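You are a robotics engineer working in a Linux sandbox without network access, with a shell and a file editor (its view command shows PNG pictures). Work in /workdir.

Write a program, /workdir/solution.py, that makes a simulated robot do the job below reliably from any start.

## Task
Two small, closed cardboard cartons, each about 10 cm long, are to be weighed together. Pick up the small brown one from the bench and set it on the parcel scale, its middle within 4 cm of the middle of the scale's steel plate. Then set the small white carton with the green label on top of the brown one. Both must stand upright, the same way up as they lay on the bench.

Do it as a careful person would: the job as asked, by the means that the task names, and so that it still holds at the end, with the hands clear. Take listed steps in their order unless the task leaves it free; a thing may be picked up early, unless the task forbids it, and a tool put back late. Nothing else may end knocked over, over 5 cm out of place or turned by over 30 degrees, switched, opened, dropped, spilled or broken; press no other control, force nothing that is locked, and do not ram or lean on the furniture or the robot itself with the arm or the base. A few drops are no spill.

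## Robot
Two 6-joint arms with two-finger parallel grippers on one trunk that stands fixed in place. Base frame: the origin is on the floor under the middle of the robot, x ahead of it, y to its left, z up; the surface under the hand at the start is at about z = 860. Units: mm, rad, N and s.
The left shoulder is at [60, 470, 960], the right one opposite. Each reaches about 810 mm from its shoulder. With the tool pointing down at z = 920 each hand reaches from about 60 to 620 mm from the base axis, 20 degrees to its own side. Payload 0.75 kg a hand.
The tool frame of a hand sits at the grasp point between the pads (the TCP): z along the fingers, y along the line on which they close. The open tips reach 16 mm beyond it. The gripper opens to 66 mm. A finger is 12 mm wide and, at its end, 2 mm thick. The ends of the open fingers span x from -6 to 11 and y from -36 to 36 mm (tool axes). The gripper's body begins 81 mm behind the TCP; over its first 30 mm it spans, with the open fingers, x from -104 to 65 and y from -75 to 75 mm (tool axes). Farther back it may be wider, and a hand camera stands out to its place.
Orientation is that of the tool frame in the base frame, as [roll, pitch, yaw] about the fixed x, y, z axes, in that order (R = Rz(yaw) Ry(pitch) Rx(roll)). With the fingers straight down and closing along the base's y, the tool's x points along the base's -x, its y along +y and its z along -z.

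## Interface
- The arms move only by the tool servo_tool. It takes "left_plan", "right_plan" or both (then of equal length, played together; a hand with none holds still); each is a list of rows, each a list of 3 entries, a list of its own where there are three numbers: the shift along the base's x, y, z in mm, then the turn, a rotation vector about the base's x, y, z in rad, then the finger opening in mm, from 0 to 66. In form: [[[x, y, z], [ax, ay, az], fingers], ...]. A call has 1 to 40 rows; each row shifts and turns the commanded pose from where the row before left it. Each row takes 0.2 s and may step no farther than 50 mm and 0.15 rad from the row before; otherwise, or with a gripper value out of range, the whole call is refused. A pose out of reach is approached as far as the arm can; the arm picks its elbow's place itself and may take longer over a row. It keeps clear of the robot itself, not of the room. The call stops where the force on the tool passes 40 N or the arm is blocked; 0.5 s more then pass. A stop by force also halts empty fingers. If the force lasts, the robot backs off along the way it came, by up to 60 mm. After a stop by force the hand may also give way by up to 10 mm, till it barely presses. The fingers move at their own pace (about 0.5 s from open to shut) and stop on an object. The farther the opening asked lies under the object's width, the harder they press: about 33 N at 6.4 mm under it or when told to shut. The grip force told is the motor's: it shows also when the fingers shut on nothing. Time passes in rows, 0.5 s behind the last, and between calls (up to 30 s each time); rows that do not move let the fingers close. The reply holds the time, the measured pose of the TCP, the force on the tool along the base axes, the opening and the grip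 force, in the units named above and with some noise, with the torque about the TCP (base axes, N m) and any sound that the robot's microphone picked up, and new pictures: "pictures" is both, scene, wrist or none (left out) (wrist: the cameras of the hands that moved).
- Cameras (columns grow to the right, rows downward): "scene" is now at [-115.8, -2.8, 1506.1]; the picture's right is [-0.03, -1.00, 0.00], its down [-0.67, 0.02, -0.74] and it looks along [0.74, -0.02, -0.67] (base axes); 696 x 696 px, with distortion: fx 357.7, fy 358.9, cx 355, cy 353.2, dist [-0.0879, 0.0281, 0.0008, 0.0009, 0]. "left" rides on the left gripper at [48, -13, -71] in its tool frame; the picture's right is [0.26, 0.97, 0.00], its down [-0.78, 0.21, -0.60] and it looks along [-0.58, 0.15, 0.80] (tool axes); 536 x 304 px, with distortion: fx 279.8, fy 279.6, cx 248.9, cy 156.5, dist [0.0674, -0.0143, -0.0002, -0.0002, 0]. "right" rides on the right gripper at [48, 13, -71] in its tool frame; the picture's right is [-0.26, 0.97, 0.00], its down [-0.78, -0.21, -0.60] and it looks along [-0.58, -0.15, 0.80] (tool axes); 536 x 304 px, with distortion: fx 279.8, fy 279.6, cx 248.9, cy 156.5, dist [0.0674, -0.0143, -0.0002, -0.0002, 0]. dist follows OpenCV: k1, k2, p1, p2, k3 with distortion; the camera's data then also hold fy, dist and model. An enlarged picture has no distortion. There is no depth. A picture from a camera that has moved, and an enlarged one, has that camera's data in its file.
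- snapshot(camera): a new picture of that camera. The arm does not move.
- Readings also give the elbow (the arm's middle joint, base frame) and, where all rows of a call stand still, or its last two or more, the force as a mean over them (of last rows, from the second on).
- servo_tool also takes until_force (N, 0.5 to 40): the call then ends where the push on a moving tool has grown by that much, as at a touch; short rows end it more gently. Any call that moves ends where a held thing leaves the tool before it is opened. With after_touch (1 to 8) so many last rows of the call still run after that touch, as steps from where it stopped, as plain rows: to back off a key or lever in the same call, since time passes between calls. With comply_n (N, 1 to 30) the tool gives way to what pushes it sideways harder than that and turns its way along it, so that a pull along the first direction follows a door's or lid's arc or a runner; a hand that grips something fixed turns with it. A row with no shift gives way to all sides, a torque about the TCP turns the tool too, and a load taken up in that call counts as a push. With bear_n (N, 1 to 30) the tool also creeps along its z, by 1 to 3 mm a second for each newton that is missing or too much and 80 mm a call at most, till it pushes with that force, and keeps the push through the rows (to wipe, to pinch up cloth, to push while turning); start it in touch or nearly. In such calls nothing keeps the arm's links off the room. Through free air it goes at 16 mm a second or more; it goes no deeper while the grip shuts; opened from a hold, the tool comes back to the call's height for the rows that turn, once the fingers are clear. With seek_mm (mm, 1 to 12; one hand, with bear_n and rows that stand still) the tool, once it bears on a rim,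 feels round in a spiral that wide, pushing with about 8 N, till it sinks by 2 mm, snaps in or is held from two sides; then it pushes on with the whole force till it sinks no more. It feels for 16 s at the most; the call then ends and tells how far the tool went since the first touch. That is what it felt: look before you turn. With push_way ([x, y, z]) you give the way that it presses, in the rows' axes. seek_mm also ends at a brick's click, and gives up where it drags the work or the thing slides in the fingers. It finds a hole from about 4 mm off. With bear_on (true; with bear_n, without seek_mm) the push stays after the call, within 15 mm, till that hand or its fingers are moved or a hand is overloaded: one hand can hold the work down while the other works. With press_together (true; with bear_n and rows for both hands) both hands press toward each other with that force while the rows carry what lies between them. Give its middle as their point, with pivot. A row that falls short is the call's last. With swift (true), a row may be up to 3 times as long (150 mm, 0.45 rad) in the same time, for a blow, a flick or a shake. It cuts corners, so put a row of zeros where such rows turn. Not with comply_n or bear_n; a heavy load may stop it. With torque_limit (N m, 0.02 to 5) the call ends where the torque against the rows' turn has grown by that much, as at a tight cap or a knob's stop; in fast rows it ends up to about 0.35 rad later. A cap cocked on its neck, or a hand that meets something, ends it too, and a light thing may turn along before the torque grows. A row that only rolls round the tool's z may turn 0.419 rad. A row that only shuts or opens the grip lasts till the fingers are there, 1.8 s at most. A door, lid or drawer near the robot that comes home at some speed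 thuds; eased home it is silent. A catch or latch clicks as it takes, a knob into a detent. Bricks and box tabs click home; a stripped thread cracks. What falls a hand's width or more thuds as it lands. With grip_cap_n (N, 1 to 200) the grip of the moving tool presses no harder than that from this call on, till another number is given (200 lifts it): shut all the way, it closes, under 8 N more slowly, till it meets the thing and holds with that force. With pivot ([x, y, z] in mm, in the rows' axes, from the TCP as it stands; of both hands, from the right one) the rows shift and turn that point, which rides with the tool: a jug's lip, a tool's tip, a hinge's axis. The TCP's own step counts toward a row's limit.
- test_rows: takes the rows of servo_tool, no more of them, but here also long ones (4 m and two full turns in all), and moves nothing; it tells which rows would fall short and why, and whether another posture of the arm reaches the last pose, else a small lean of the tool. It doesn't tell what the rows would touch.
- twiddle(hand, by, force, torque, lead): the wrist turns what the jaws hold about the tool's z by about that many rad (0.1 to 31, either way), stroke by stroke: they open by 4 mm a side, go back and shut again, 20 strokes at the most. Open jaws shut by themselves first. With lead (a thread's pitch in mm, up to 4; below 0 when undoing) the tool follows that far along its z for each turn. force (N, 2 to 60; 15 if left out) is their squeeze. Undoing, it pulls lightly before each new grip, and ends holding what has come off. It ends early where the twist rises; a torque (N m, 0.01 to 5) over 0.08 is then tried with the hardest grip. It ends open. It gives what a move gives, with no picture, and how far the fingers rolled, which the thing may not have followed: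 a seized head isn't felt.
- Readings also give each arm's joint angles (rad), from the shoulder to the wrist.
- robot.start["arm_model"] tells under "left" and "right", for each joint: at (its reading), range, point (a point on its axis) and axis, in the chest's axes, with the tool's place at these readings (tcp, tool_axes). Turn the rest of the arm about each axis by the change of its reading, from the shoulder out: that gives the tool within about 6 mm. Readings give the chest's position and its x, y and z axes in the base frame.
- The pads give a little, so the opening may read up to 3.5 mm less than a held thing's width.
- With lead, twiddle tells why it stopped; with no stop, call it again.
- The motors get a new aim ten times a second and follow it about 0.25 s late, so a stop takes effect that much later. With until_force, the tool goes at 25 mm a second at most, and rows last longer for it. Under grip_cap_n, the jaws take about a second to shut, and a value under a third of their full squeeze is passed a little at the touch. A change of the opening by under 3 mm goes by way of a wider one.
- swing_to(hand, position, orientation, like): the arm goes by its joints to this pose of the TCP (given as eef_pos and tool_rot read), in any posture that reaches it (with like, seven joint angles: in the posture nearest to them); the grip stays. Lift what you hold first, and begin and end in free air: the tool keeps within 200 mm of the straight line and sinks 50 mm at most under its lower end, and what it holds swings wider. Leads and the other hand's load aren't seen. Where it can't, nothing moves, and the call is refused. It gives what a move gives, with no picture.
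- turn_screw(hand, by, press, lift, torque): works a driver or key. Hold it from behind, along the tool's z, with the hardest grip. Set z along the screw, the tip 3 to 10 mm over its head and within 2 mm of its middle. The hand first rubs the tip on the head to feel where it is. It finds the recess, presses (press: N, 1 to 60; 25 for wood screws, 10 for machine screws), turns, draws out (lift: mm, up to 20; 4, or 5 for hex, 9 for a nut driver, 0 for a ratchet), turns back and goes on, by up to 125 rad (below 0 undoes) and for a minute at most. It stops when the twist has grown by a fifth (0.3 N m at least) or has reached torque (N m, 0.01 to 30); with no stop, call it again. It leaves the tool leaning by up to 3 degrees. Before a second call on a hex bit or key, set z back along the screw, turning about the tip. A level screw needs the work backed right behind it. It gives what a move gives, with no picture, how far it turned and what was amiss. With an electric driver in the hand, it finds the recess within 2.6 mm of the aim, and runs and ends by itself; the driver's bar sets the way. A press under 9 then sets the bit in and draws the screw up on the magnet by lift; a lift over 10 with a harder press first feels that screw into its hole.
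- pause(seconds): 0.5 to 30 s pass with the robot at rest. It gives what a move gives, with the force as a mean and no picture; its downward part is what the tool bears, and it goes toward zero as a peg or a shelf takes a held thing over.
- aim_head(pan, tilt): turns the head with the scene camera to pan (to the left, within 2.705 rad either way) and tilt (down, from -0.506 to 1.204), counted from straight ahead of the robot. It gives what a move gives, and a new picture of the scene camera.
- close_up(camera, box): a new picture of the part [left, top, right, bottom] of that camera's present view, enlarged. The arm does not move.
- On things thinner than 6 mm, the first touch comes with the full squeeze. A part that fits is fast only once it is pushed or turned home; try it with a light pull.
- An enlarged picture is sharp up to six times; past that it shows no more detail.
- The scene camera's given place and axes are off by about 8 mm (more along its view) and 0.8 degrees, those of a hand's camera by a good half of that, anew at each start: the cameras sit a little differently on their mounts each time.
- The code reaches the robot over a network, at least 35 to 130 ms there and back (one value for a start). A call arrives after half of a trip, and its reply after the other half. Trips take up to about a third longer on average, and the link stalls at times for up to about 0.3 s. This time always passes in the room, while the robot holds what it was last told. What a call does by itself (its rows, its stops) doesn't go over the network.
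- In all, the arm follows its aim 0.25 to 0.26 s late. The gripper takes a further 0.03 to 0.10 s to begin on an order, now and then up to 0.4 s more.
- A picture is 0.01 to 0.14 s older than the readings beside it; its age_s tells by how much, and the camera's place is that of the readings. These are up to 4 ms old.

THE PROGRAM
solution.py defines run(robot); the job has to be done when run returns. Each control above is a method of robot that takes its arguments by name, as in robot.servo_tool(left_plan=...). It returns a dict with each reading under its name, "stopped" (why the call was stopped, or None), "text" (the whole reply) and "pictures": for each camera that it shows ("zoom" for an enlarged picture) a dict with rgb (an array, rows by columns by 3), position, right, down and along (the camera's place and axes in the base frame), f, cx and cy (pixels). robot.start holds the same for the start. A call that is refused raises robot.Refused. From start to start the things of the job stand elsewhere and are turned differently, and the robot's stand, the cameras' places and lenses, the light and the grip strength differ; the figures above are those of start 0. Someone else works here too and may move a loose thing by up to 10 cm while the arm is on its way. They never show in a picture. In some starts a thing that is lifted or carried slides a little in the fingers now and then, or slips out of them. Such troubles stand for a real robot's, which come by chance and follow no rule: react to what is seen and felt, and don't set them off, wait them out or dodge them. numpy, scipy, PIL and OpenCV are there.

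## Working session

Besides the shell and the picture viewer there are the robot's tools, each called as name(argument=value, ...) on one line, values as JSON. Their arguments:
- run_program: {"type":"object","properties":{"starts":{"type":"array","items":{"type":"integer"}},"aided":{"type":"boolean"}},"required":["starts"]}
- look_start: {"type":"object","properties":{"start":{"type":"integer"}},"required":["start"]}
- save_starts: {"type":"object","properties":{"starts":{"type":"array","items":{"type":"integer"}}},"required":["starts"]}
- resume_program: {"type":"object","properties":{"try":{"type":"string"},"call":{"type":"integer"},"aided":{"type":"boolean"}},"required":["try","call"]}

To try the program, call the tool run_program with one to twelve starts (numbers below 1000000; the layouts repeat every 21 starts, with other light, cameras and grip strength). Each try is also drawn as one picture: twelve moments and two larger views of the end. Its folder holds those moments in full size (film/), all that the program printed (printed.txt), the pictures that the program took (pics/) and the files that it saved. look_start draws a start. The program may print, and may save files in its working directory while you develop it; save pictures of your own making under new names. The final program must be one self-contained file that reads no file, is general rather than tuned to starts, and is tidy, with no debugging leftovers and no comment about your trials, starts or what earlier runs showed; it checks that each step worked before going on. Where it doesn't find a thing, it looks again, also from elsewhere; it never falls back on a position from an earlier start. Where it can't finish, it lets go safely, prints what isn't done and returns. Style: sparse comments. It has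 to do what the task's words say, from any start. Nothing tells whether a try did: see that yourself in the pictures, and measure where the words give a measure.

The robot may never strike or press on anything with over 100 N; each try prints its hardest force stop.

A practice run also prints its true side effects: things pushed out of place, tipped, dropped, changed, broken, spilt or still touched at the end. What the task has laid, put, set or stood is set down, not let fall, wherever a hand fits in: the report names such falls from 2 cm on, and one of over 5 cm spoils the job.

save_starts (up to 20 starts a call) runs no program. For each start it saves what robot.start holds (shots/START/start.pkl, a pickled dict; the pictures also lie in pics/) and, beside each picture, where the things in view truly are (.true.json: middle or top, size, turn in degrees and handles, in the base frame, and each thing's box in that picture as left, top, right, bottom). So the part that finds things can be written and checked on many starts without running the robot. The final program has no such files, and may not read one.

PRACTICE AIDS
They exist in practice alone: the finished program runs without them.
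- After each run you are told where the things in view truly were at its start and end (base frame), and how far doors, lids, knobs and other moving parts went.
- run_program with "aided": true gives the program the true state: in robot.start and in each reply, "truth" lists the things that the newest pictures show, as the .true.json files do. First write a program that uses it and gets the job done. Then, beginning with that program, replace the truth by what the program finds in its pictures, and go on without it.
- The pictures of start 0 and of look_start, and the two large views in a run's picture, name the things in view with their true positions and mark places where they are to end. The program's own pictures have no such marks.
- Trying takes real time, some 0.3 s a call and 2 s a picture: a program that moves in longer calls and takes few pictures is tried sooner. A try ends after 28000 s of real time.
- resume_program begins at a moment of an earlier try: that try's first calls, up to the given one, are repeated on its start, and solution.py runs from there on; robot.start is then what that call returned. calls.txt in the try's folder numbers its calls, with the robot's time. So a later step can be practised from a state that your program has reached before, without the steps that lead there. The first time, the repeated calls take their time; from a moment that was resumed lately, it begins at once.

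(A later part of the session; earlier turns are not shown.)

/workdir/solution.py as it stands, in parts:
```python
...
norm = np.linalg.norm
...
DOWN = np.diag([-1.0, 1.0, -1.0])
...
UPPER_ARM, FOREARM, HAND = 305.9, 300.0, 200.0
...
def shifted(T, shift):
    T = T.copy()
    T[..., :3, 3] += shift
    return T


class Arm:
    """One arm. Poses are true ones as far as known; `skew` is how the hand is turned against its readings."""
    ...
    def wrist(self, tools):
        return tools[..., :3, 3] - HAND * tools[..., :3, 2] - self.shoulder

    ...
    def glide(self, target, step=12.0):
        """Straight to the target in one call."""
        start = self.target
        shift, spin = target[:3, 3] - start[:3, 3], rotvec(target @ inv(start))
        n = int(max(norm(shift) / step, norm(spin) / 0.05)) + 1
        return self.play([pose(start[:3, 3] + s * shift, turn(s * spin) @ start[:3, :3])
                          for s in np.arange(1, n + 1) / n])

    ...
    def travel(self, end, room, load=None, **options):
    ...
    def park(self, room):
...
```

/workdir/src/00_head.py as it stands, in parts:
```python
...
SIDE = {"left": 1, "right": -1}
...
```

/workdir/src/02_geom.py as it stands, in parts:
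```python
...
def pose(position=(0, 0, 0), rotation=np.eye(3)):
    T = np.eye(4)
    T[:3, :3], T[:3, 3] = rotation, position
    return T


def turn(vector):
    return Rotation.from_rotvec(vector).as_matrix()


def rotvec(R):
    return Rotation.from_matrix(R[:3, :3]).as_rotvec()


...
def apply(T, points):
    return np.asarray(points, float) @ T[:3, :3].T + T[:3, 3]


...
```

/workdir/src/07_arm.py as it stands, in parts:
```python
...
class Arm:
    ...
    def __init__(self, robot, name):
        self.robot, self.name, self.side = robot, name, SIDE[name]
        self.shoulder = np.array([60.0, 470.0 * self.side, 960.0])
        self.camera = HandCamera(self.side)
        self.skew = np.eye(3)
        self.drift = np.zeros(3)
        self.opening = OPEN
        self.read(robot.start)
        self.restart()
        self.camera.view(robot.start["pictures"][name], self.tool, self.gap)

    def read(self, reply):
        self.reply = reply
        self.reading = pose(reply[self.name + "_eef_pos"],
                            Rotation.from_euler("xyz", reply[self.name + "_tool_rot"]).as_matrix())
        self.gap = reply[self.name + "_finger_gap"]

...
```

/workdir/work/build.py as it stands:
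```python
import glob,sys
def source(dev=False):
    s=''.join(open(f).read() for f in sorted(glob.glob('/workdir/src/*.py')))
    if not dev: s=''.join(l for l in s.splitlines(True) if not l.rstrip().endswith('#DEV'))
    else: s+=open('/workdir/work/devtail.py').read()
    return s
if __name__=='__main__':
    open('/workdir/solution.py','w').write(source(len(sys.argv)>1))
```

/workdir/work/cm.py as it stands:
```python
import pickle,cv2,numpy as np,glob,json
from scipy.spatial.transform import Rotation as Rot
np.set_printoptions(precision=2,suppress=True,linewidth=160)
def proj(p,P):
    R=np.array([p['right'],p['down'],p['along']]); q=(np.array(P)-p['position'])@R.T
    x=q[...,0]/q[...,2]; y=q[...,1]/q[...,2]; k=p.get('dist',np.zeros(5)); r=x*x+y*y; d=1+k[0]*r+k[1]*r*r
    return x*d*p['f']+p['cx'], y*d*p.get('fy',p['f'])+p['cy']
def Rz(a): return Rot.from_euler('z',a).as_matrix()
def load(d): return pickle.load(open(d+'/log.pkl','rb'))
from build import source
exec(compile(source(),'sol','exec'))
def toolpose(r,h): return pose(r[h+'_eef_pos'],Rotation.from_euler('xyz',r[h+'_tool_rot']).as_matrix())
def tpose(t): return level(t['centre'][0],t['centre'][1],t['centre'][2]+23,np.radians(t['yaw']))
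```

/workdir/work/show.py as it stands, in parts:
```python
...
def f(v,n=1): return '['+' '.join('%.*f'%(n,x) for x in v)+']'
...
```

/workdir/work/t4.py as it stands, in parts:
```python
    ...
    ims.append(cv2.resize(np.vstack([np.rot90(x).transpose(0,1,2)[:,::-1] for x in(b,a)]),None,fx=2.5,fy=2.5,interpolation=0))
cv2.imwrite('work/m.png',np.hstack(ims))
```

run_program(starts=[1,2,3,5,6,17], aided=true)

```text
start 1: the program ran to its end; ended at 552 s after 362 calls; force stops 3, the hardest at 40 N; side effects: none; picture: runs/007_start1/film.png
truly, at the start (base frame, mm): spares carton middle [454.0, 119.0, 882.0], turned -34.0 degrees; parcel scale top [630.0, -175.0, 916.0], turned -178.0 degrees; spares carton middle [681.0, 149.0, 882.0], turned 12.0 degrees; tare key middle [536.0, -9.0, 900.0], slid to -0.0 (shut 0.0, open 2.0); tape measure middle [450.0, -404.0, 893.0], turned -90.0 degrees; parcel scale middle [629.0, -143.0, 888.0], turned -178.0 degrees; label drawer middle [429.0, -90.0, 723.0], slid to 0.0 (shut 0.0, open 360.0); front carton flap middle [764.0, 250.0, 1038.0], turned to 112.0 degrees (shut 0.0, open 112.0)
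truly, at the end (base frame, mm): spares carton middle [494.0, -7.0, 923.0], turned -146.0 degrees; parcel scale top [634.0, -180.0, 916.0], turned -177.0 degrees; spares carton middle [681.0, 149.0, 882.0], turned 12.0 degrees; tape measure middle [450.0, -404.0, 893.0], turned -90.0 degrees; tape drawer middle [429.0, -570.0, 723.0], slid to 0.0 (shut 0.0, open 360.0)
truly, parts that move: tare key slides from 0 (shut) to 2 (open) mm: -0 at the start, -0 to -0 on the way, -0 at the end; label drawer slides from 0 (shut) to 360 (open) mm: 0 at the start, 0 to 0 on the way, 0 at the end; front carton flap turns from 0 (shut) to 112 (open) degrees: 112 at the start, 112 to 112 on the way, 112 at the end; tape drawer slides from 0 (shut) to 360 (open) mm: 0 at the start, 0 to 0 on the way, 0 at the end; right carton flap turns from 0 (shut) to 112 (open) degrees: 112 at the start, 112 to 112 on the way, 112 at the end
The left arm takes the brown carton to a free spot.
The left arm takes the brown carton to a free spot.
The left arm takes the brown carton to a free spot.
The left arm takes the brown carton to a free spot.
The right arm takes the brown carton to its goal.
The right arm stopped: stopped in row 13 (right hand): the force on the tool passed its limit at 40 N (the readings are from after the stop); the commanded pose is now the measured one
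The right arm stopped: stopped in row 5 (right hand): the force on the tool passed its limit at 40 N (the readings are from after the stop); the commanded pose is now the measured one
The right arm stopped: stopped in row 4 (right hand): the force on the tool passed its limit at 40 N (the readings are from after the stop); the commanded pose is now the measured one
The right arm takes the brown carton to its goal.
The brown carton isn't where it was.
The right arm takes the brown carton to its goal.
The brown carton isn't where it was.
The right arm takes the brown carton to its goal.
The brown carton isn't where it was.
The right arm takes the brown carton to its goal.
The brown carton isn't where it was.
The right arm takes the brown carton to its goal.
The brown carton isn't where it was.
The right arm takes the brown carton to its goal.
The brown carton isn't where it was.
The right arm takes the brown carton to its goal.
The brown carton isn't where it was.
The right arm takes the brown carton to its goal.
The brown carton isn't where it was.
The right arm takes the brown carton to its goal.
The brown carton isn't where it was.
Not done: too many attempts.
cpu 253 calls 362

start 2: the program ran to its end; ended at 246 s after 177 calls; force stops 2, the hardest at 40 N; side effects: spares is still touched; picture: runs/007_start2/film.png
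truly, at the start (base frame, mm): spares carton middle [421.0, 112.0, 882.0], turned -9.0 degrees; parcel scale top [543.0, -92.0, 916.0], turned -90.0 degrees; spares carton middle [700.0, 173.0, 882.0], turned -168.0 degrees; tare key middle [375.0, -182.0, 900.0], slid to -0.0 (shut 0.0, open 2.0); parcel scale middle [510.0, -92.0, 888.0], turned -90.0 degrees; tape measure middle [400.0, -361.0, 893.0], turned -90.0 degrees; label drawer middle [379.0, 60.0, 723.0], slid to 0.0 (shut 0.0, open 360.0); front carton flap middle [714.0, 400.0, 1038.0], turned to 112.0 degrees (shut 0.0, open 112.0)
truly, at the end (base frame, mm): spares carton middle [551.0, -95.0, 938.0], turned -151.0 degrees; parcel scale top [543.0, -93.0, 916.0], turned -90.0 degrees; spares carton middle [384.0, 104.0, 905.0], turned 65.0 degrees; label drawer middle [379.0, 60.0, 723.0], slid to 0.0 (shut 0.0, open 360.0); parcel scale middle [510.0, -93.0, 888.0], turned -90.0 degrees; tare key middle [376.0, -184.0, 900.0], slid to -0.0 (shut 0.0, open 2.0)
truly, parts that move: tare key slides from 0 (shut) to 2 (open) mm: -0 at the start, -0 to -0 on the way, -0 at the end; label drawer slides from 0 (shut) to 360 (open) mm: 0 at the start, 0 to 0 on the way, 0 at the end; front carton flap turns from 0 (shut) to 112 (open) degrees: 112 at the start, 112 to 112 on the way, 112 at the end; tape drawer slides from 0 (shut) to 360 (open) mm: 0 at the start, 0 to 0 on the way, 0 at the end; right carton flap turns from 0 (shut) to 112 (open) degrees: 112 at the start, 112 to 112 on the way, 112 at the end; back carton flap turns from 0 (shut) to 112 (open) degrees: 112 at the start, 112 to 112 on the way, 112 at the end; left carton flap turns from 0 (shut) to 112 (open) degrees: 112 at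 the start, 112 to 112 on the way, 112 at the end
The left arm takes the brown carton to a free spot.
The brown carton isn't where it was.
The left arm takes the brown carton to a free spot.
The right arm takes the brown carton to its goal.
The left arm takes the white carton to a free spot.
The right arm takes the white carton to its goal.
The right arm stopped: stopped in row 11 (right hand): the force on the tool passed its limit at 40 N (the readings are from after the stop); the commanded pose is now the measured one
The right arm stopped: stopped in row 4 (right hand): the force on the tool passed its limit at 40 N (the readings are from after the stop); the commanded pose is now the measured one
Not done: the white carton finds no support.
cpu 39 calls 177

start 3: the program ran to its end; ended at 238 s after 180 calls; force stops 1, the hardest at 40 N; side effects: none; picture: runs/007_start3/film.png
truly, at the start (base frame, mm): spares carton middle [383.0, 126.0, 882.0], turned 65.0 degrees; parcel scale top [540.0, -150.0, 916.0], turned -90.0 degrees; spares carton middle [646.0, 99.0, 882.0], turned 128.0 degrees; tare key middle [372.0, -240.0, 900.0], slid to -0.0 (shut 0.0, open 2.0); parcel scale middle [507.0, -150.0, 888.0], turned -90.0 degrees; label drawer middle [379.0, -140.0, 723.0], slid to 0.0 (shut 0.0, open 360.0); tape measure middle [400.0, -400.0, 893.0], turned -90.0 degrees
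truly, at the end (base frame, mm): spares carton middle [541.0, -144.0, 938.0], turned 87.0 degrees; parcel scale top [540.0, -150.0, 916.0], turned -90.0 degrees; spares carton middle [547.0, -146.0, 983.0], turned -95.0 degrees; tape measure middle [400.0, -400.0, 893.0], turned -90.0 degrees; tare key middle [372.0, -240.0, 900.0], slid to -0.0 (shut 0.0, open 2.0); tape drawer middle [378.0, -620.0, 723.0], slid to 0.0 (shut 0.0, open 360.0); packing slip middle [580.0, -560.0, 860.0]
truly, parts that move: tare key slides from 0 (shut) to 2 (open) mm: -0 at the start, -0 to -0 on the way, -0 at the end; label drawer slides from 0 (shut) to 360 (open) mm: 0 at the start, 0 to 0 on the way, 0 at the end; tape drawer slides from 0 (shut) to 360 (open) mm: 0 at the start, 0 to 0 on the way, 0 at the end; front carton flap turns from 0 (shut) to 112 (open) degrees: 112 at the start, 112 to 112 on the way, 112 at the end; right carton flap turns from 0 (shut) to 112 (open) degrees: 112 at the start, 112 to 112 on the way, 112 at the end; left carton flap turns from 0 (shut) to 112 (open) degrees: 112 at the start, 112 to 112 on the way, 112 at the end; back carton flap turns from 0 (shut) to 112 (open) degrees: 112 at the start, 112 to 112 on the way, 112 at the end
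The right arm takes the brown carton to its goal.
The right arm stopped: stopped in row 12 (right hand): the force on the tool passed its limit at 40 N (the readings are from after the stop); the commanded pose is now the measured one
The left arm takes the white carton to a free spot.
The right arm takes the white carton to its goal.
The right arm stopped: stopped in row 8 (right hand): the held thing left the tool; the commanded pose is now the measured one
The right arm takes the white carton to its goal.
Done: the white carton stands on the brown one, on the scale.
cpu 40 calls 180

start 5: the program ran to its end; ended at 631 s after 538 calls; force stops 3, the hardest at 40 N; side effects: none; picture: runs/007_start5/film.png
truly, at the start (base frame, mm): spares carton middle [456.0, 58.0, 882.0], turned 177.0 degrees; parcel scale top [400.0, -140.0, 916.0], turned 88.0 degrees; spares carton middle [556.0, 220.0, 882.0], turned 37.0 degrees; parcel scale middle [432.0, -141.0, 888.0], turned 88.0 degrees; tare key middle [571.0, -55.0, 900.0], slid to -0.0 (shut 0.0, open 2.0); label drawer middle [379.0, -40.0, 723.0], slid to 0.0 (shut 0.0, open 360.0); tape measure middle [337.0, -400.0, 893.0], turned -90.0 degrees; front carton flap middle [714.0, 300.0, 1038.0], turned to 112.0 degrees (shut 0.0, open 112.0)
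truly, at the end (base frame, mm): spares carton middle [335.0, -14.0, 882.0], turned 5.0 degrees; parcel scale top [399.0, -193.0, 916.0], turned 100.0 degrees; spares carton middle [556.0, 220.0, 882.0], turned 37.0 degrees; tape measure middle [337.0, -400.0, 893.0], turned -90.0 degrees; tape drawer middle [379.0, -520.0, 723.0], slid to 0.0 (shut 0.0, open 360.0); packing slip middle [580.0, -460.0, 860.0]; marker pen middle [540.0, -730.0, 869.0], turned -75.0 degrees; parcel scale middle [431.0, -188.0, 888.0], turned 100.0 degrees
truly, parts that move: tare key slides from 0 (shut) to 2 (open) mm: -0 at the start, -0 to -0 on the way, -0 at the end; label drawer slides from 0 (shut) to 360 (open) mm: 0 at the start, 0 to 0 on the way, 0 at the end; front carton flap turns from 0 (shut) to 112 (open) degrees: 112 at the start, 112 to 112 on the way, 112 at the end; tape drawer slides from 0 (shut) to 360 (open) mm: 0 at the start, 0 to 0 on the way, 0 at the end; right carton flap turns from 0 (shut) to 112 (open) degrees: 112 at the start, 112 to 112 on the way, 112 at the end
The left arm takes the brown carton to a free spot.
The right arm takes the brown carton to its goal.
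The right arm stopped: stopped in row 17 (right hand): the force on the tool passed its limit at 40 N (the readings are from after the stop); the commanded pose is now the measured one
The right arm stopped: stopped in row 4 (right hand): the force on the tool passed its limit at 40 N (the readings are from after the stop); the commanded pose is now the measured one
The right arm stopped: stopped in row 11 (right hand): the force on the tool passed its limit at 40 N (the readings are from after the stop); the commanded pose is now the measured one
The right arm takes the brown carton to its goal.
The right arm takes the brown carton to its goal.
The right arm takes the brown carton to its goal.
The right arm takes the brown carton to its goal.
The right arm takes the brown carton to its goal.
The right arm takes the brown carton to its goal.
The right arm takes the brown carton to its goal.
The right arm takes the brown carton to its goal.
The right arm takes the brown carton to its goal.
The right arm takes the brown carton to its goal.
The right arm takes the brown carton to its goal.
The right arm takes the brown carton to its goal.
Not done: too many attempts.
cpu 76 calls 538

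start 6: the program ran to its end; ended at 281 s after 220 calls; force stops 1, the hardest at 40 N; side effects: none; picture: runs/007_start6/film.png
truly, at the start (base frame, mm): spares carton middle [371.0, 272.0, 882.0], turned 94.0 degrees; parcel scale top [524.0, -117.0, 916.0], turned -95.0 degrees; spares carton middle [622.0, 250.0, 882.0], turned -92.0 degrees; tare key middle [349.0, -192.0, 900.0], slid to -0.0 (shut 0.0, open 2.0); parcel scale middle [492.0, -114.0, 888.0], turned -95.0 degrees; label drawer middle [379.0, 10.0, 723.0], slid to 0.0 (shut 0.0, open 360.0); front carton flap middle [714.0, 350.0, 1038.0], turned to 112.0 degrees (shut 0.0, open 112.0); tape measure middle [357.0, -350.0, 893.0], turned -90.0 degrees
truly, at the end (base frame, mm): spares carton middle [528.0, -119.0, 938.0], turned 10.0 degrees; parcel scale top [524.0, -117.0, 916.0], turned -95.0 degrees; spares carton middle [536.0, -120.0, 983.0], turned -168.0 degrees; tape measure middle [357.0, -350.0, 893.0], turned -90.0 degrees; tape drawer middle [378.0, -470.0, 723.0], slid to 0.0 (shut 0.0, open 360.0); tare key middle [349.0, -192.0, 900.0], slid to -0.0 (shut 0.0, open 2.0); marker pen middle [540.0, -680.0, 869.0], turned -75.0 degrees; packing slip middle [580.0, -410.0, 860.0]
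truly, parts that move: tare key slides from 0 (shut) to 2 (open) mm: -0 at the start, -0 to -0 on the way, -0 at the end; label drawer slides from 0 (shut) to 360 (open) mm: 0 at the start, 0 to 0 on the way, 0 at the end; front carton flap turns from 0 (shut) to 112 (open) degrees: 112 at the start, 112 to 112 on the way, 112 at the end; tape drawer slides from 0 (shut) to 360 (open) mm: 0 at the start, 0 to 0 on the way, 0 at the end; right carton flap turns from 0 (shut) to 112 (open) degrees: 112 at the start, 112 to 112 on the way, 112 at the end; left carton flap turns from 0 (shut) to 112 (open) degrees: 112 at the start, 112 to 112 on the way, 112 at the end; back carton flap turns from 0 (shut) to 112 (open) degrees: 112 at the start, 112 to 112 on the way, 112 at the end
The left arm takes the brown carton to a free spot.
The brown carton isn't where it was.
The left arm takes the brown carton to a free spot.
The right arm takes the brown carton to its goal.
The left arm takes the white carton to a free spot.
The left arm takes the white carton to a free spot.
The left arm stopped: stopped in row 4 (left hand): the force on the tool passed its limit at 40 N (the readings are from after the stop); the commanded pose is now the measured one
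The right arm takes the white carton to its goal.
Done: the white carton stands on the brown one, on the scale.
cpu 41 calls 220

start 17: the program ran to its end; ended at 277 s after 221 calls; force stops 2, the hardest at 40 N; side effects: spares is still touched; picture: runs/007_start17/film.png
truly, at the start (base frame, mm): spares carton middle [492.0, 190.0, 882.0], turned -2.0 degrees; parcel scale top [504.0, -169.0, 916.0], turned 101.0 degrees; spares carton middle [497.0, 82.0, 882.0], turned 65.0 degrees; parcel scale middle [536.0, -163.0, 888.0], turned 101.0 degrees; label drawer middle [379.0, -40.0, 723.0], slid to 0.0 (shut 0.0, open 360.0); tare key middle [652.0, -49.0, 900.0], slid to -0.0 (shut 0.0, open 2.0); tape measure middle [400.0, -437.0, 893.0], turned -90.0 degrees
truly, at the end (base frame, mm): spares carton middle [510.0, -165.0, 938.0], turned -19.0 degrees; spares carton middle [494.0, 29.0, 924.0], turned 42.0 degrees; tare key middle [652.0, -49.0, 900.0], slid to -0.0 (shut 0.0, open 2.0); parcel scale middle [536.0, -163.0, 888.0], turned 101.0 degrees; label drawer middle [379.0, -40.0, 723.0], slid to 0.0 (shut 0.0, open 360.0); front carton flap middle [714.0, 300.0, 1038.0], turned to 112.0 degrees (shut 0.0, open 112.0); right carton flap middle [830.0, 149.0, 1031.0], turned to 112.0 degrees (shut 0.0, open 112.0); packing carton middle [830.0, 300.0, 925.0], turned -90.0 degrees
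truly, parts that move: label drawer slides from 0 (shut) to 360 (open) mm: 0 at the start, 0 to 0 on the way, 0 at the end; tare key slides from 0 (shut) to 2 (open) mm: -0 at the start, -0 to -0 on the way, -0 at the end; tape drawer slides from 0 (shut) to 360 (open) mm: 0 at the start, 0 to 0 on the way, 0 at the end; front carton flap turns from 0 (shut) to 112 (open) degrees: 112 at the start, 112 to 112 on the way, 112 at the end; right carton flap turns from 0 (shut) to 112 (open) degrees: 112 at the start, 112 to 112 on the way, 112 at the end; left carton flap turns from 0 (shut) to 112 (open) degrees: 112 at the start, 112 to 112 on the way, 112 at the end
The left arm takes the brown carton to a free spot.
The left arm stopped: stopped in row 10 (left hand): the held thing left the tool; the commanded pose is now the measured one
The left arm takes the brown carton to a free spot.
The right arm takes the brown carton to its goal.
The left arm takes the white carton to a free spot.
The left arm takes the white carton to a free spot.
The right arm takes the white carton to its goal.
The right arm stopped: stopped in row 10 (right hand): the force on the tool passed its limit at 40 N (the readings are from after the stop); the commanded pose is now the measured one
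The right arm stopped: stopped in row 8 (right hand): the force on the tool passed its limit at 40 N (the readings are from after the stop); the commanded pose is now the measured one
Not done: the white carton finds no support.
cpu 50 calls 221
```

```bash
cd /workdir && cat > work/stops.py <<'E'
import sys; sys.path.insert(0,'work')
from show import *
for d in sys.argv[1:]:
    L=[e for e in load(d) if e['tag'] in('play','grip')]
    for i,e in enumerate(L):
        if e['stopped']:
            p=L[i-1]
            print(d[-8:],e['call'],e['arm'][0],'from',f(p['reading'][:3,3],0),'F',f(p['force'],0),'at',f(e['reading'][:3,3],0),'F',f(e['force'],0),'b',f(p['bias'][:3],0),'J',f(e['joints'],2),'g',e['gap'],e['stopped'][11:50])
E
python work/stops.py runs/007_start*; python work/show.py runs/007_start3 - 28 48; python - <<'E'
import pickle
L=pickle.load(open('/workdir/runs/007_start3/log.pkl','rb'))
print([e for e in L if e.get('stopped')][0]['text'])
E
```

```text
7_start1 162 r from [433 78 900] F [14 22 -6] at [500 16 945] F [5 5 -0] b [3 7 20] J [0.87 0.74 0.00 0.94 -0.17 0.87 0.29] g 60.4 row 13 (right hand): the force on the t
7_start1 164 r from [500 16 945] F [5 5 -0] at [500 8 939] F [-19 -22 -6] b [0 0 16] J [0.86 0.71 0.00 1.01 -0.15 0.84 0.30] g 60.4 row 5 (right hand): the force on the to
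7_start1 165 r from [500 8 939] F [-19 -22 -6] at [497 4 938] F [-17 -19 -5] b [1 -0 0] J [0.86 0.67 0.00 1.11 -0.14 0.73 0.31] g 60.3 row 4 (right hand): the force on the to
_start17 28 l from [495 187 908] F [-9 6 -9] at [455 132 960] F [3 -3 1] b [4 -3 10] J [0.70 0.70 0.00 0.85 0.03 1.69 0.77] g 0.0 row 10 (left hand): the held thing left
_start17 219 r from [499 69 903] F [27 28 -2] at [506 50 932] F [-25 -25 -6] b [1 5 20] J [0.81 0.96 0.00 0.57 0.20 1.06 -0.21] g 58.7 row 10 (right hand): the force on the t
_start17 221 r from [506 50 932] F [-25 -25 -6] at [494 16 931] F [-19 -21 -4] b [0 0 16] J [0.84 0.75 0.00 0.96 0.01 0.87 0.13] g 58.7 row 8 (right hand): the force on the to
7_start2 175 r from [326 143 918] F [-14 -30 -4] at [386 98 948] F [-18 -28 -7] b [0 6 2] J [1.00 0.85 0.00 0.67 0.16 1.15 -0.14] g 58.0 row 11 (right hand): the force on the t
7_start2 177 r from [386 98 948] F [-18 -28 -7] at [385 97 944] F [-15 -24 -7] b [0 0 2] J [1.00 0.84 0.00 0.71 0.16 1.12 -0.14] g 58.0 row 4 (right hand): the force on the to
7_start3 31 r from [390 120 898] F [17 30 -2] at [452 51 950] F [-22 -25 -8] b [1 6 20] J [0.85 0.85 0.00 0.68 0.28 1.16 -0.46] g 59.8 row 12 (right hand): the force on the t
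7_start3 121 r from [362 81 909] F [4 12 -6] at [388 78 961] F [6 12 5] b [2 2 20] J [1.14 0.77 0.00 0.82 -0.38 1.12 0.61] g 0.0 row 8 (right hand): the held thing left
7_start5 74 r from [284 78 906] F [-1 -1 -3] at [312 65 958] F [-13 -26 -9] b [0 6 9] J [1.10 0.76 0.00 0.76 0.08 1.41 -0.07] g 59.7 row 17 (right hand): the force on the t
7_start5 76 r from [312 65 958] F [-13 -26 -9] at [311 63 944] F [-10 -18 -6] b [0 0 7] J [1.11 0.75 0.00 0.82 0.06 1.36 0.01] g 59.7 row 4 (right hand): the force on the to
7_start5 77 r from [311 63 944] F [-10 -18 -6] at [338 -17 930] F [-2 -5 -2] b [0 -0 0] J [1.07 0.59 0.00 1.15 -0.14 1.31 1.10] g 59.7 row 11 (right hand): the force on the t
7_start6 155 l from [624 242 921] F [-30 9 -6] at [610 238 900] F [-36 9 -6] b [3 -3 9] J [0.26 0.98 0.00 0.57 0.42 1.54 -1.30] g 58.2 row 4 (left hand): the force on the too
28 play r z[387.9 117.4 890.5] lag[0.9 1.2 17.9] b[1 5 2] F[-13 -22 -8] g59.8 
29 play r z[388.9 119.0 898.7] lag[-0.1 -0.4 9.7] b[1 6 18] F[-4 -7 -8] g59.8 
30 play r z[389.6 119.8 898.2] lag[-0.8 -1.2 10.2] b[1 6 20] F[17 30 -2] g59.8 
31 play r z[452.3 50.8 949.8] lag[89.2 -199.6 18.9] b[0 0 16] F[-22 -25 -8] g59.8 stopped in row 12 (right hand): the force on the tool passed its limit at 40 N (the readings are from after the stop); the commanded pose is now the measured one
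32 inspect m0.00 d[-0.0 -0.0 -0.0] rot[0.0 -0.0 0.0] y0.0 [([448.0, 57.0, 948.0], 72.0, 4), ([646.0, 99.0, 882.0], 128.0, 0)]
33 play r z[541.4 -147.6 946.6] lag[0.1 -1.2 22.1] b[-0 -0 -0] F[-4 -1 -11] g59.8 
34 play r z[543.2 -145.7 942.2] lag[-1.7 -3.1 -3.6] b[-0 -0 0] F[22 8 9] g59.8 
35 play r z[542.8 -145.6 942.6] lag[-1.3 -3.2 -8.0] b[-2 -2 0] F[24 9 9] g59.8 
36 play r z[542.6 -145.4 942.7] lag[-1.1 -3.4 -12.1] b[-2 -5 0] F[27 13 10] g59.8 
37 play r z[541.1 -146.9 942.6] lag[0.4 -1.9 0.1] b[-2 -5 -4] F[-4 1 -1] g59.8 
38 grip r z[540.8 -150.3 940.2] lag[0.7 1.5 2.5] b[-2 -5 -4] F[5 4 0] g66.0 
39 play r z[538.8 -152.5 939.7] lag[2.7 1.7 9.4] b[-2 -5 -4] F[-9 -3 -6] g66.0 
40 play r z[540.8 -152.2 944.3] lag[0.7 -0.7 11.1] b[0 -1 -2] F[-9 -3 -8] g66.0 
41 play r z[542.8 -151.8 945.1] lag[-1.4 -3.1 16.7] b[1 2 -2] F[15 7 -4] g66.0 
42 play r z[543.3 -151.6 951.9] lag[-1.9 -5.3 16.2] b[-0 3 -1] F[8 4 -6] g66.0 
43 play r z[540.3 -152.8 956.6] lag[1.1 -6.1 17.9] b[-2 3 -1] F[-2 -1 -9] g66.0 
44 play r z[541.3 -154.4 962.6] lag[0.0 -6.5 18.2] b[-1 3 -1] F[-2 -0 -10] g66.0 
45 play r z[541.0 -156.5 968.7] lag[0.3 -6.5 18.5] b[-1 2 -1] F[-3 -1 -9] g66.0 
46 play r z[542.4 -159.6 975.6] lag[-1.1 -5.4 17.9] b[-1 2 -2] F[-2 -2 -9] g66.0 
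47 play r z[541.0 -161.4 982.2] lag[0.2 -5.6 17.7] b[-2 2 -1] F[-1 -0 -9] g66.0 
48 play r z[236.1 -518.6 1095.2] lag[-6.1 -1.4 -15.2] b[-0 0 -0] F[12 -2 8] g66.0 
clock: 50.4
left_eef_pos: [230.4, 520.8, 1085.4]
left_tool_rot: [-3.124, -0.004, -3.14]
left_contact_force: [-1.2, -1.3, 0.1]
left_wrist_torque: [0.05, 0.13, 0.05]
left_finger_gap: 65.9
left_finger_force: 0.0
left_joint angles: [-0.305, -0.59, 0.0, 2.018, 0.014, 1.723, -0.302]
left_elbow: [-51.5, 436.2, 1241.3]
right_eef_pos: [452.3, 50.8, 949.8]
right_tool_rot: [3.073, 0.513, -1.902]
right_contact_force: [-22.0, -24.8, -8.0]
right_wrist_torque: [-0.28, 0.32, 0.15]
right_finger_gap: 59.8
right_finger_force: 32.8
right_joint angles: [0.848, 0.852, 0.0, 0.682, 0.276, 1.164, -0.463]
right_elbow: [233.6, -271.8, 1116.4]
right joints allow a turn about the tool's z of: [3.491, -2.443]
chest position: [-0.1, -0.0, 960.0]
chest axes: [[1.0, 0.0, 0.0], [0.0, 1.0, 0.0], [0.0, 0.0, 1.0]]
head pan, tilt: [0.0, 0.798]
stops so far: 1, the hardest at 40 N
stopped in row 12 (right hand): the force on the tool passed its limit at 40 N (the readings are from after the stop); the commanded pose is now the measured one
```

```bash
cd /workdir && cat > work/fr.py <<'E'
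import sys,re; sys.path.insert(0,'work')
from show import *
st=pickle.load(open('shots/0/start.pkl','rb')); AM=st['arm_model']
def fk(h,q):
    m=AM[h]; J=m['joints'] if 'joints' in m else None
    T=np.eye(4); ax=[];pt=[]
    for j,qq in zip(J,q):
        a=T[:3,:3]@j['axis']; p=apply(T,j['point']); ax.append(a);pt.append(p)
        R=turn(np.array(j['axis'])*(qq-j['at'])); T=T@pose(j['point']-R@j['point'],R)
    return apply(T,m['tcp']),np.array(ax),np.array(pt)
def torques(e):
    h=e['arm']; tcp,ax,pt=fk(h,e['joints'])
    M=np.array(json.loads(re.search(h+r'_wrist_torque: (\[.*?\])',e['text']).group(1)))
    F=np.array(e['force'])
    return (ax*(np.cross((tcp-pt)/1000,F)+M)).sum(1)
if __name__=='__main__':
  print(AM['left'].keys(), [ (j['range']) for j in AM['left']['joints']])
  for d in sys.argv[1:]:
    for h in SIDE:
        L=[e for e in load(d) if e['tag'] in('play',) and e['arm']==h]
        if len(L)<10: continue
        q=np.array([e['joints'] for e in L]); dq=np.diff(q,axis=0); tau=np.array([torques(e) for e in L])[1:]
        s=d[-8:]+' '+h[0]
        for j in(0,1,3,4,5,6):
            up=tau[(dq[:,j]>0.006)&(dq[:,j]<0.1),j]; dn=tau[(dq[:,j]<-0.006)&(dq[:,j]>-0.1),j]
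            s+=' | j%d %+.2f %+.2f'%(j,np.median(up) if len(up) else 0,np.median(dn) if len(dn) else 0)
        print(s)
E
python work/fr.py runs/006_start0 runs/007_start*
```

```text
Traceback (most recent call last):
  File "/workdir/work/fr.py", line 17, in <module>
    print(AM['left'].keys(), [ (j['range']) for j in AM['left']['joints']])
                                                     ~~~~~~~~~~^^^^^^^^^^
KeyError: 'joints'
```

```bash
cd /workdir && python - <<'E'
import pickle,numpy as np
np.set_printoptions(precision=3,suppress=True,linewidth=200)
m=pickle.load(open('shots/0/start.pkl','rb'))['arm_model']['left']
for k,v in m.items(): print(k,np.array(v).tolist())
E
```

```text
at [0.85923, 0.01815, 0.0, 1.34076, 0.00035, 1.79193, 0.85731]
range [[-3.05433, 3.05433], [-1.81514, 1.22173], [0.0, 0.0], [0.03491, 3.10669], [-3.05433, 3.05433], [-1.8326, 2.19911], [-3.05433, 3.05433]]
point [[60.0, 470.0, -48.0], [60.0, 470.0, 0.0], [60.0, 470.0, 0.0], [102.4, 420.8, 298.9], [230.1, 272.7, 340.9], [294.0, 198.7, 362.0], [293.3, 199.4, 257.2]]
axis [[0.0, 0.0, -1.0], [0.7573, 0.653, 0.0], [0.0, 0.0, 0.0], [0.7573, 0.653, 0.0], [-0.6384, 0.7404, -0.2103], [0.7574, 0.653, -0.0003], [0.0063, -0.0068, 1.0]]
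slides [False, False, False, False, False, False, False]
tcp [292.8, 200.0, 162.2]
tool_axes [[-1.0, 0.0011, 0.0056], [0.0012, 1.0, 0.0068], [-0.0055, 0.0068, -1.0]]
```

```bash
cd /workdir && python - <<'E'
s=open('work/fr.py').read()
s=s.replace("m=AM[h]; J=m['joints'] if 'joints' in m else None","m=AM[h]; J=[dict(axis=np.array(a),point=np.array(p),at=t) for a,p,t in zip(m['axis'],m['point'],m['at'])]")
s=s.replace("  print(AM['left'].keys(), [ (j['range']) for j in AM['left']['joints']])\n","")
s+='''
def fkT(h,q):
    m=AM[h]; T=np.eye(4)
    for a,p,t,qq in zip(m['axis'],m['point'],m['at'],q):
        R=turn(np.array(a)*(qq-t)); T=T@pose(p-R@p,R)
    return pose((0,0,960))@T@pose(m['tcp'],np.array(m['tool_axes']).T)
'''
open('work/fr.py','w').write(s)
E
python work/fr.py runs/006_start0 runs/007_start*
cat > work/fr2.py <<'E'
import sys; sys.path.insert(0,'work')
from fr import *
# stiffness: joint lag vs torque
for d in sys.argv[1:]:
  for h in SIDE:
    L=[e for e in load(d) if e['tag'] in('play',) and e['arm']==h and not e['stopped']]
    if len(L)<10: continue
    X=[];Y=[]
    for e in L:
        tcp,ax,pt=fk(h,e['joints']); use=[0,1,3,4,5,6]
        J=np.vstack([np.cross(ax,tcp-pt).T,ax.T])[:,use]
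        dp=e['aim'][:3,3]+e['bias'][:3]-e['reading'][:3,3]; dr=rotvec(turn(e['bias'][3:])@e['aim'][:3,:3]@e['reading'][:3,:3].T)
        X.append(np.linalg.solve(J,np.r_[dp,dr])); Y.append(torques(e)[use])
    X=np.array(X);Y=np.array(Y); s=d[-8:]+h[0]
    for j in range(6):
        ok=abs(X[:,j])<0.08; k,c=np.polyfit(X[ok,j],Y[ok,j],1); s+=' | K%.0f c%.2f r%.2f'%(k,c,np.std(Y[ok,j]-k*X[ok,j]-c))
    print(s)
E
python work/fr2.py runs/006_start0 runs/007_start{2,3,17}
```

```text
6_start0 l | j0 +0.00 +0.00 | j1 -2.90 +3.33 | j3 -2.06 +2.10 | j4 +0.01 -0.01 | j5 -0.60 -0.28 | j6 +0.00 +0.03
6_start0 r | j0 -0.24 -0.48 | j1 +1.25 +3.25 | j3 -2.52 +4.28 | j4 +0.50 +0.09 | j5 +0.10 -0.15 | j6 +0.01 -0.01
7_start1 l | j0 +0.00 +0.52 | j1 +0.06 +2.81 | j3 -5.07 +3.37 | j4 +0.12 +0.16 | j5 +0.69 -1.42 | j6 +0.01 -0.01
7_start1 r | j0 -1.79 -0.70 | j1 +1.34 +3.36 | j3 -4.04 +6.11 | j4 +0.34 +0.14 | j5 +2.32 -0.57 | j6 +0.05 -0.02
_start17 l | j0 -2.95 +0.80 | j1 +1.86 +1.29 | j3 -2.25 +4.65 | j4 -0.27 +0.07 | j5 +2.97 -0.68 | j6 -0.02 +0.02
_start17 r | j0 +0.50 +0.05 | j1 +2.07 -2.17 | j3 -4.60 +5.44 | j4 -0.08 -0.27 | j5 +2.30 -0.96 | j6 +0.02 +0.03
7_start2 l | j0 -0.39 -2.60 | j1 +0.16 +3.40 | j3 -3.05 +4.85 | j4 +0.55 -0.53 | j5 +0.12 -0.64 | j6 +0.02 -0.06
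7_start2 r | j0 +0.95 +1.07 | j1 +2.17 +1.22 | j3 -6.35 +6.33 | j4 -0.09 -0.28 | j5 +3.42 +4.84 | j6 +0.02 -0.02
7_start3 l | j0 +0.63 +0.00 | j1 +0.93 +2.41 | j3 -4.43 +5.34 | j4 +0.19 -0.31 | j5 -0.19 -0.59 | j6 +0.04 -0.01
7_start3 r | j0 +0.00 -1.61 | j1 +1.91 +3.10 | j3 -6.99 +6.44 | j4 +0.50 +0.06 | j5 +1.75 +4.49 | j6 -0.00 -0.02
7_start5 l | j0 -0.29 -0.47 | j1 -2.82 +3.35 | j3 -2.65 +3.56 | j4 +0.17 +0.07 | j5 +0.42 -0.60 | j6 +0.03 +0.02
7_start5 r | j0 -0.26 +0.27 | j1 -0.87 -1.20 | j3 -4.66 +3.60 | j4 +0.12 +0.04 | j5 +1.70 -0.72 | j6 -0.00 +0.01
7_start6 l | j0 -0.87 +0.13 | j1 -1.68 +3.70 | j3 -2.84 +3.21 | j4 +0.07 -0.16 | j5 +0.09 -0.36 | j6 -0.01 +0.01
7_start6 r | j0 +0.01 +0.00 | j1 +1.58 +1.89 | j3 -4.83 +5.08 | j4 -0.05 -0.08 | j5 +0.19 +3.80 | j6 +0.00 -0.02
6_start0l | K3 c-0.01 r0.35 | K-111 c-0.64 r1.67 | K-185 c0.00 r2.56 | K-8 c-0.13 r0.20 | K40 c0.48 r1.76 | K-0 c0.01 r0.03
6_start0r | K-3 c0.06 r0.46 | K-79 c1.36 r1.90 | K-115 c1.10 r2.91 | K4 c0.14 r0.31 | K-31 c0.60 r2.14 | K-1 c0.02 r0.05
7_start2l | K117 c-1.08 r1.22 | K-98 c0.57 r1.81 | K-120 c-0.96 r2.42 | K8 c0.14 r0.53 | K69 c1.04 r1.98 | K-0 c-0.00 r0.06
7_start2r | K-14 c0.51 r0.53 | K8 c1.91 r1.98 | K-201 c2.11 r3.73 | K7 c0.06 r0.19 | K-57 c1.54 r3.48 | K0 c0.00 r0.04
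7_start3l | K72 c-0.23 r1.10 | K-57 c0.61 r1.44 | K-35 c2.22 r3.46 | K31 c0.15 r0.48 | K-54 c0.46 r2.41 | K0 c-0.01 r0.06
7_start3r | K64 c-0.35 r1.38 | K-27 c1.81 r2.34 | K-120 c3.30 r3.74 | K8 c0.18 r0.54 | K43 c2.39 r3.49 | K0 c0.01 r0.07
_start17l | K-28 c0.16 r1.33 | K-24 c0.23 r2.66 | K-25 c0.90 r4.00 | K3 c-0.08 r0.27 | K20 c0.97 r3.22 | K0 c-0.00 r0.03
_start17r | K40 c-0.08 r0.90 | K-29 c1.25 r2.55 | K-131 c1.28 r4.16 | K20 c0.27 r0.20 | K-31 c1.13 r3.28 | K-1 c0.02 r0.04
```

```bash
cd /workdir && cat > work/fr2.py <<'E'
import sys; sys.path.insert(0,'work')
from fr import *
import matplotlib; matplotlib.use('Agg'); import matplotlib.pyplot as plt
fig,A=plt.subplots(3,4,figsize=(13,8))
for d in sys.argv[1:]:
  for h in SIDE:
    L=[e for e in load(d) if e['tag'] in('play',) and e['arm']==h and not e['stopped']]
    if len(L)<10: continue
    X=[];Y=[];Z=[];Q=[]
    for e in L:
        tcp,ax,pt=fk(h,e['joints']); use=[0,1,3,4,5,6]
        J=np.vstack([np.cross(ax,tcp-pt).T,ax.T])[:,use]
        dp=e['aim'][:3,3]+e['bias'][:3]-e['reading'][:3,3]; dr=rotvec(turn(e['bias'][3:])@e['aim'][:3,:3]@e['reading'][:3,:3].T)
        X.append(np.linalg.solve(J,np.r_[dp,dr])); F=np.array(e['force'])
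        Y.append((np.cross(ax,pt[5]-pt)@F/1000)[[0,1,3]]); Q.append(np.array(e['joints'])[use])
    X=np.array(X);Y=np.array(Y);Q=np.array(Q); dq=np.vstack([np.zeros(6),np.diff(Q,axis=0)])
    for j in range(3):
        A[j,0].plot(X[:,j],Y[:,j],'.',ms=3); A[j,0].set_xlim(-.06,.06)
        A[j,1].plot(dq[:,j],Y[:,j],'.',ms=3); A[j,1].set_xlim(-.06,.06)
        A[j,2].plot(dq[:,j],X[:,j],'.',ms=3); A[j,2].set_xlim(-.06,.06); A[j,2].set_ylim(-.06,.06)
        A[j,3].plot(dq[:,j+3],X[:,j+3],'.',ms=3); A[j,3].set_xlim(-.06,.06); A[j,3].set_ylim(-.06,.06)
for j,n in enumerate(('base','shoulder','elbow')):
    for k,t in enumerate(('tau vs lag','tau vs dq','lag vs dq','wrist lag vs dq')): A[j,k].set_title(n+' '+t,fontsize=9)
plt.tight_layout(); plt.savefig('work/m.png',dpi=90)
E
python work/fr2.py runs/006_start0 runs/007_start{2,3,17}
```

```text
Traceback (most recent call last):
  File "/workdir/work/fr2.py", line 3, in <module>
    import matplotlib; matplotlib.use('Agg'); import matplotlib.pyplot as plt
    ^^^^^^^^^^^^^^^^^
ModuleNotFoundError: No module named 'matplotlib'
```

View /workdir/work/m.png

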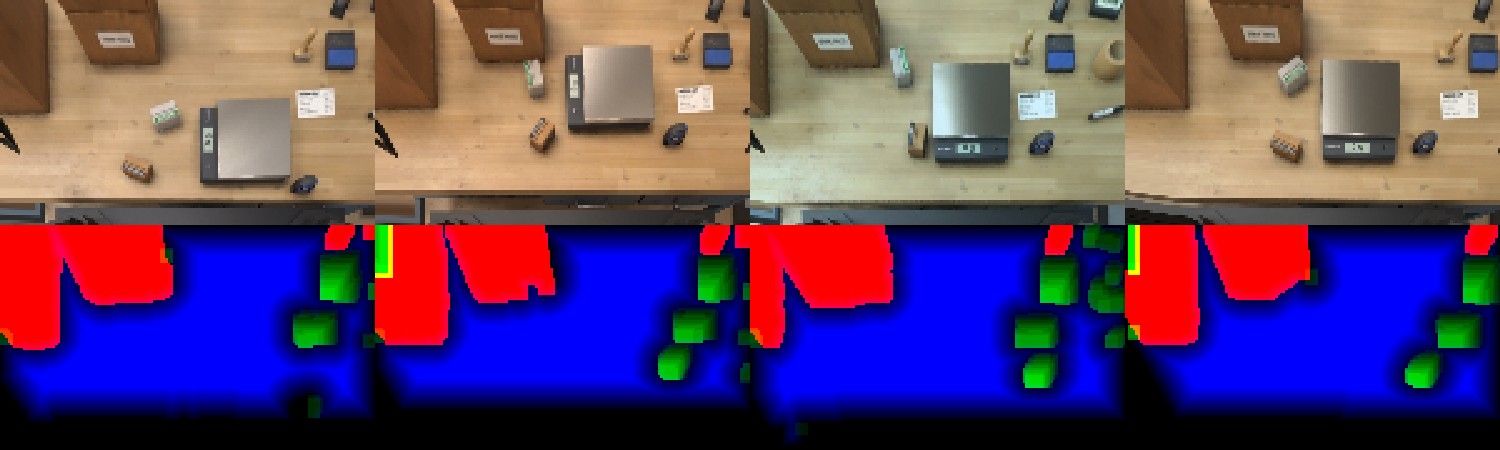

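```bash
cd /workdir && cat > work/plot.py <<'E'
import cv2,numpy as np
COL=[(200,0,0),(0,0,220),(0,150,0),(0,150,200),(150,0,150),(150,150,0),(0,0,0),(120,120,120)]
class Ax:
    def __init__(s,t,xr,yr,w=300,h=220):
        s.im=np.full((h,w,3),255,'u1'); s.xr,s.yr,s.w,s.h,s.n=xr,yr,w,h,0
        cv2.rectangle(s.im,(0,0),(w-1,h-1),(0,0,0)); p=s.p(0,0); cv2.line(s.im,(p[0],0),(p[0],h),(200,200,200)); cv2.line(s.im,(0,p[1]),(w,p[1]),(200,200,200))
        cv2.putText(s.im,'%s x%s y%s'%(t,xr,yr),(3,12),0,.33,(0,0,0))
    def p(s,x,y): return int((x-s.xr[0])/(s.xr[1]-s.xr[0])*s.w),int(s.h-(y-s.yr[0])/(s.yr[1]-s.yr[0])*s.h)
    def dots(s,X,Y):
        for x,y in zip(X,Y): cv2.circle(s.im,s.p(x,y),1,COL[s.n%8],-1)
        s.n+=1
def save(A,fn='work/m.png'): cv2.imwrite(fn,np.vstack([np.hstack([a.im for a in r]) for r in A]))
E
python - <<'E'
s=open('/workdir/work/fr2.py').read()
s=s.replace("import matplotlib; matplotlib.use('Agg'); import matplotlib.pyplot as plt\nfig,A=plt.subplots(3,4,figsize=(13,8))","from plot import *\nr=(-.06,.06)\nA=[[Ax(n+' tau/lag',r,(-8,8)),Ax('tau/dq',r,(-8,8)),Ax('lag/dq',r,r),Ax('wrist lag/dq',r,r)] for n in('base','sh','el')]")
a=s.index("        A[j,0].plot")
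s=s[:a]+"        A[j][0].dots(X[:,j],Y[:,j]); A[j][1].dots(dq[:,j],Y[:,j]); A[j][2].dots(dq[:,j],X[:,j]); A[j][3].dots(dq[:,j+3],X[:,j+3])\nsave(A)\n"
open('/workdir/work/fr2.py','w').write(s)
E
python work/fr2.py runs/006_start0 runs/007_start{2,3,17}
```

```text
(no output)
```

View /workdir/work/m.png

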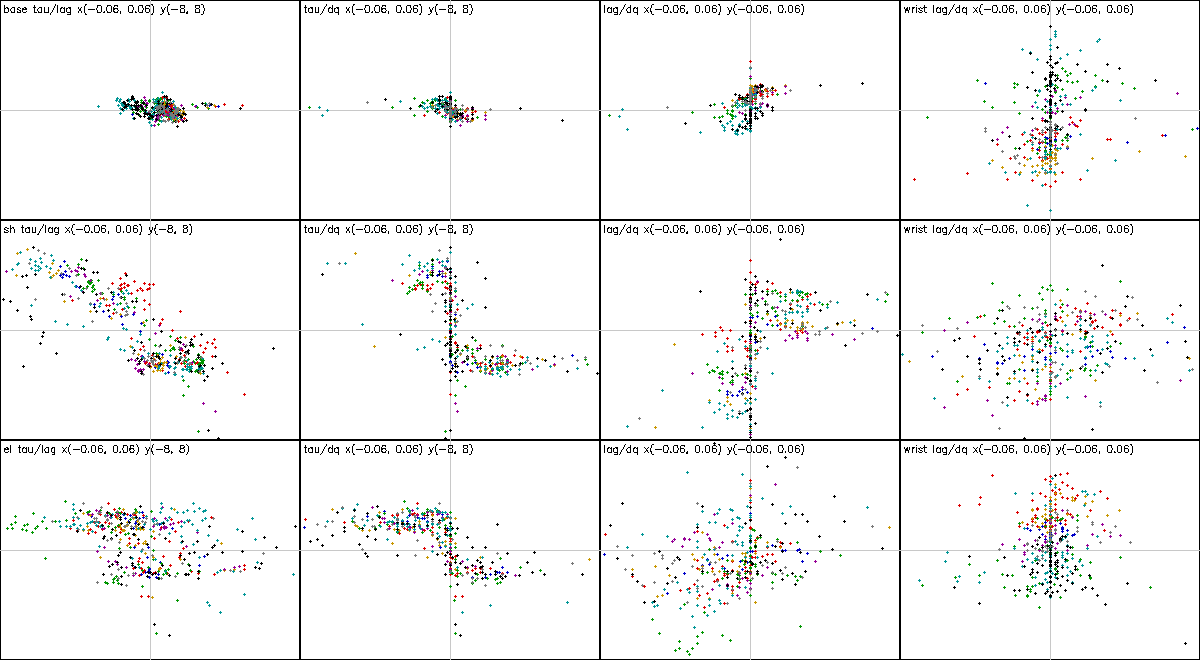

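```bash
cd /workdir
python - <<'E'
import sys; sys.path.insert(0,'work')
from build import source
s=source(True)+'''

def wristpose(arm,az,a,b,tilt=0.75):
    r=UPPER_ARM*np.sin(a)+FOREARM*np.sin(a+b); z=UPPER_ARM*np.cos(a)+FOREARM*np.cos(a+b)
    T=pose((0,0,0),turn([0,0,az])@turn([0,-tilt,0])@DOWN)
    return shifted(T,arm.shoulder+[r*np.cos(az),r*np.sin(az),z]+HAND*T[:3,2])
def ab(arm,T):
    w=arm.wrist(T); s=norm(w); b=np.arccos((s*s-UPPER_ARM**2-FOREARM**2)/(2*UPPER_ARM*FOREARM))
    return np.arctan2(norm(w[:2]),w[2])-np.arctan2(FOREARM*np.sin(b),UPPER_ARM+FOREARM*np.cos(b)),b
def run(robot):
    import io,contextlib
    arms=[Arm(robot,n) for n in SIDE]; out=[]
    for a in arms: a.park(None)
    for arm in arms:
      with contextlib.redirect_stdout(io.StringIO()):
        az=-arm.side*1.0; P=lambda b: wristpose(arm,az,1.25-b/2,b)
        arm.travel(P(1.3),None); s=arm.name
        def F(): return norm(arm.reply[arm.name+"_contact_force"])
        def home():
            for _ in range(6):
                a,b=ab(arm,arm.reading)
                if b>1.15: break
                arm.glide(wristpose(arm,az,a-0.1,b-0.02),8); a,b=ab(arm,arm.reading)
                arm.glide(wristpose(arm,az,a+0.03,b-0.02),8); arm.glide(wristpose(arm,az,a+0.03,b+0.2),8)
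            arm.glide(P(1.3),5)
        for sp in (4,12,30):
            s+=' |v%d'%sp
            for b0 in (0.5,0.65,0.8,0.95):
                ok=arm.glide(P(b0),sp); s+=' %.2f:%s%.0f'%(ab(arm,arm.reading)[1],'' if ok else 'X',F())
                ok2=arm.glide(P(1.3),sp); s+='/%s%.0f'%('' if ok2 else 'X%.2f,'%ab(arm,arm.reading)[1],F())
                if not ok2:
                    home()
                elif ok: break
        arm.park(None); out.append(s)
    print('\\n'.join(out))
'''
open('solution.py','w').write(s)
E
```

```text
(no output)
```

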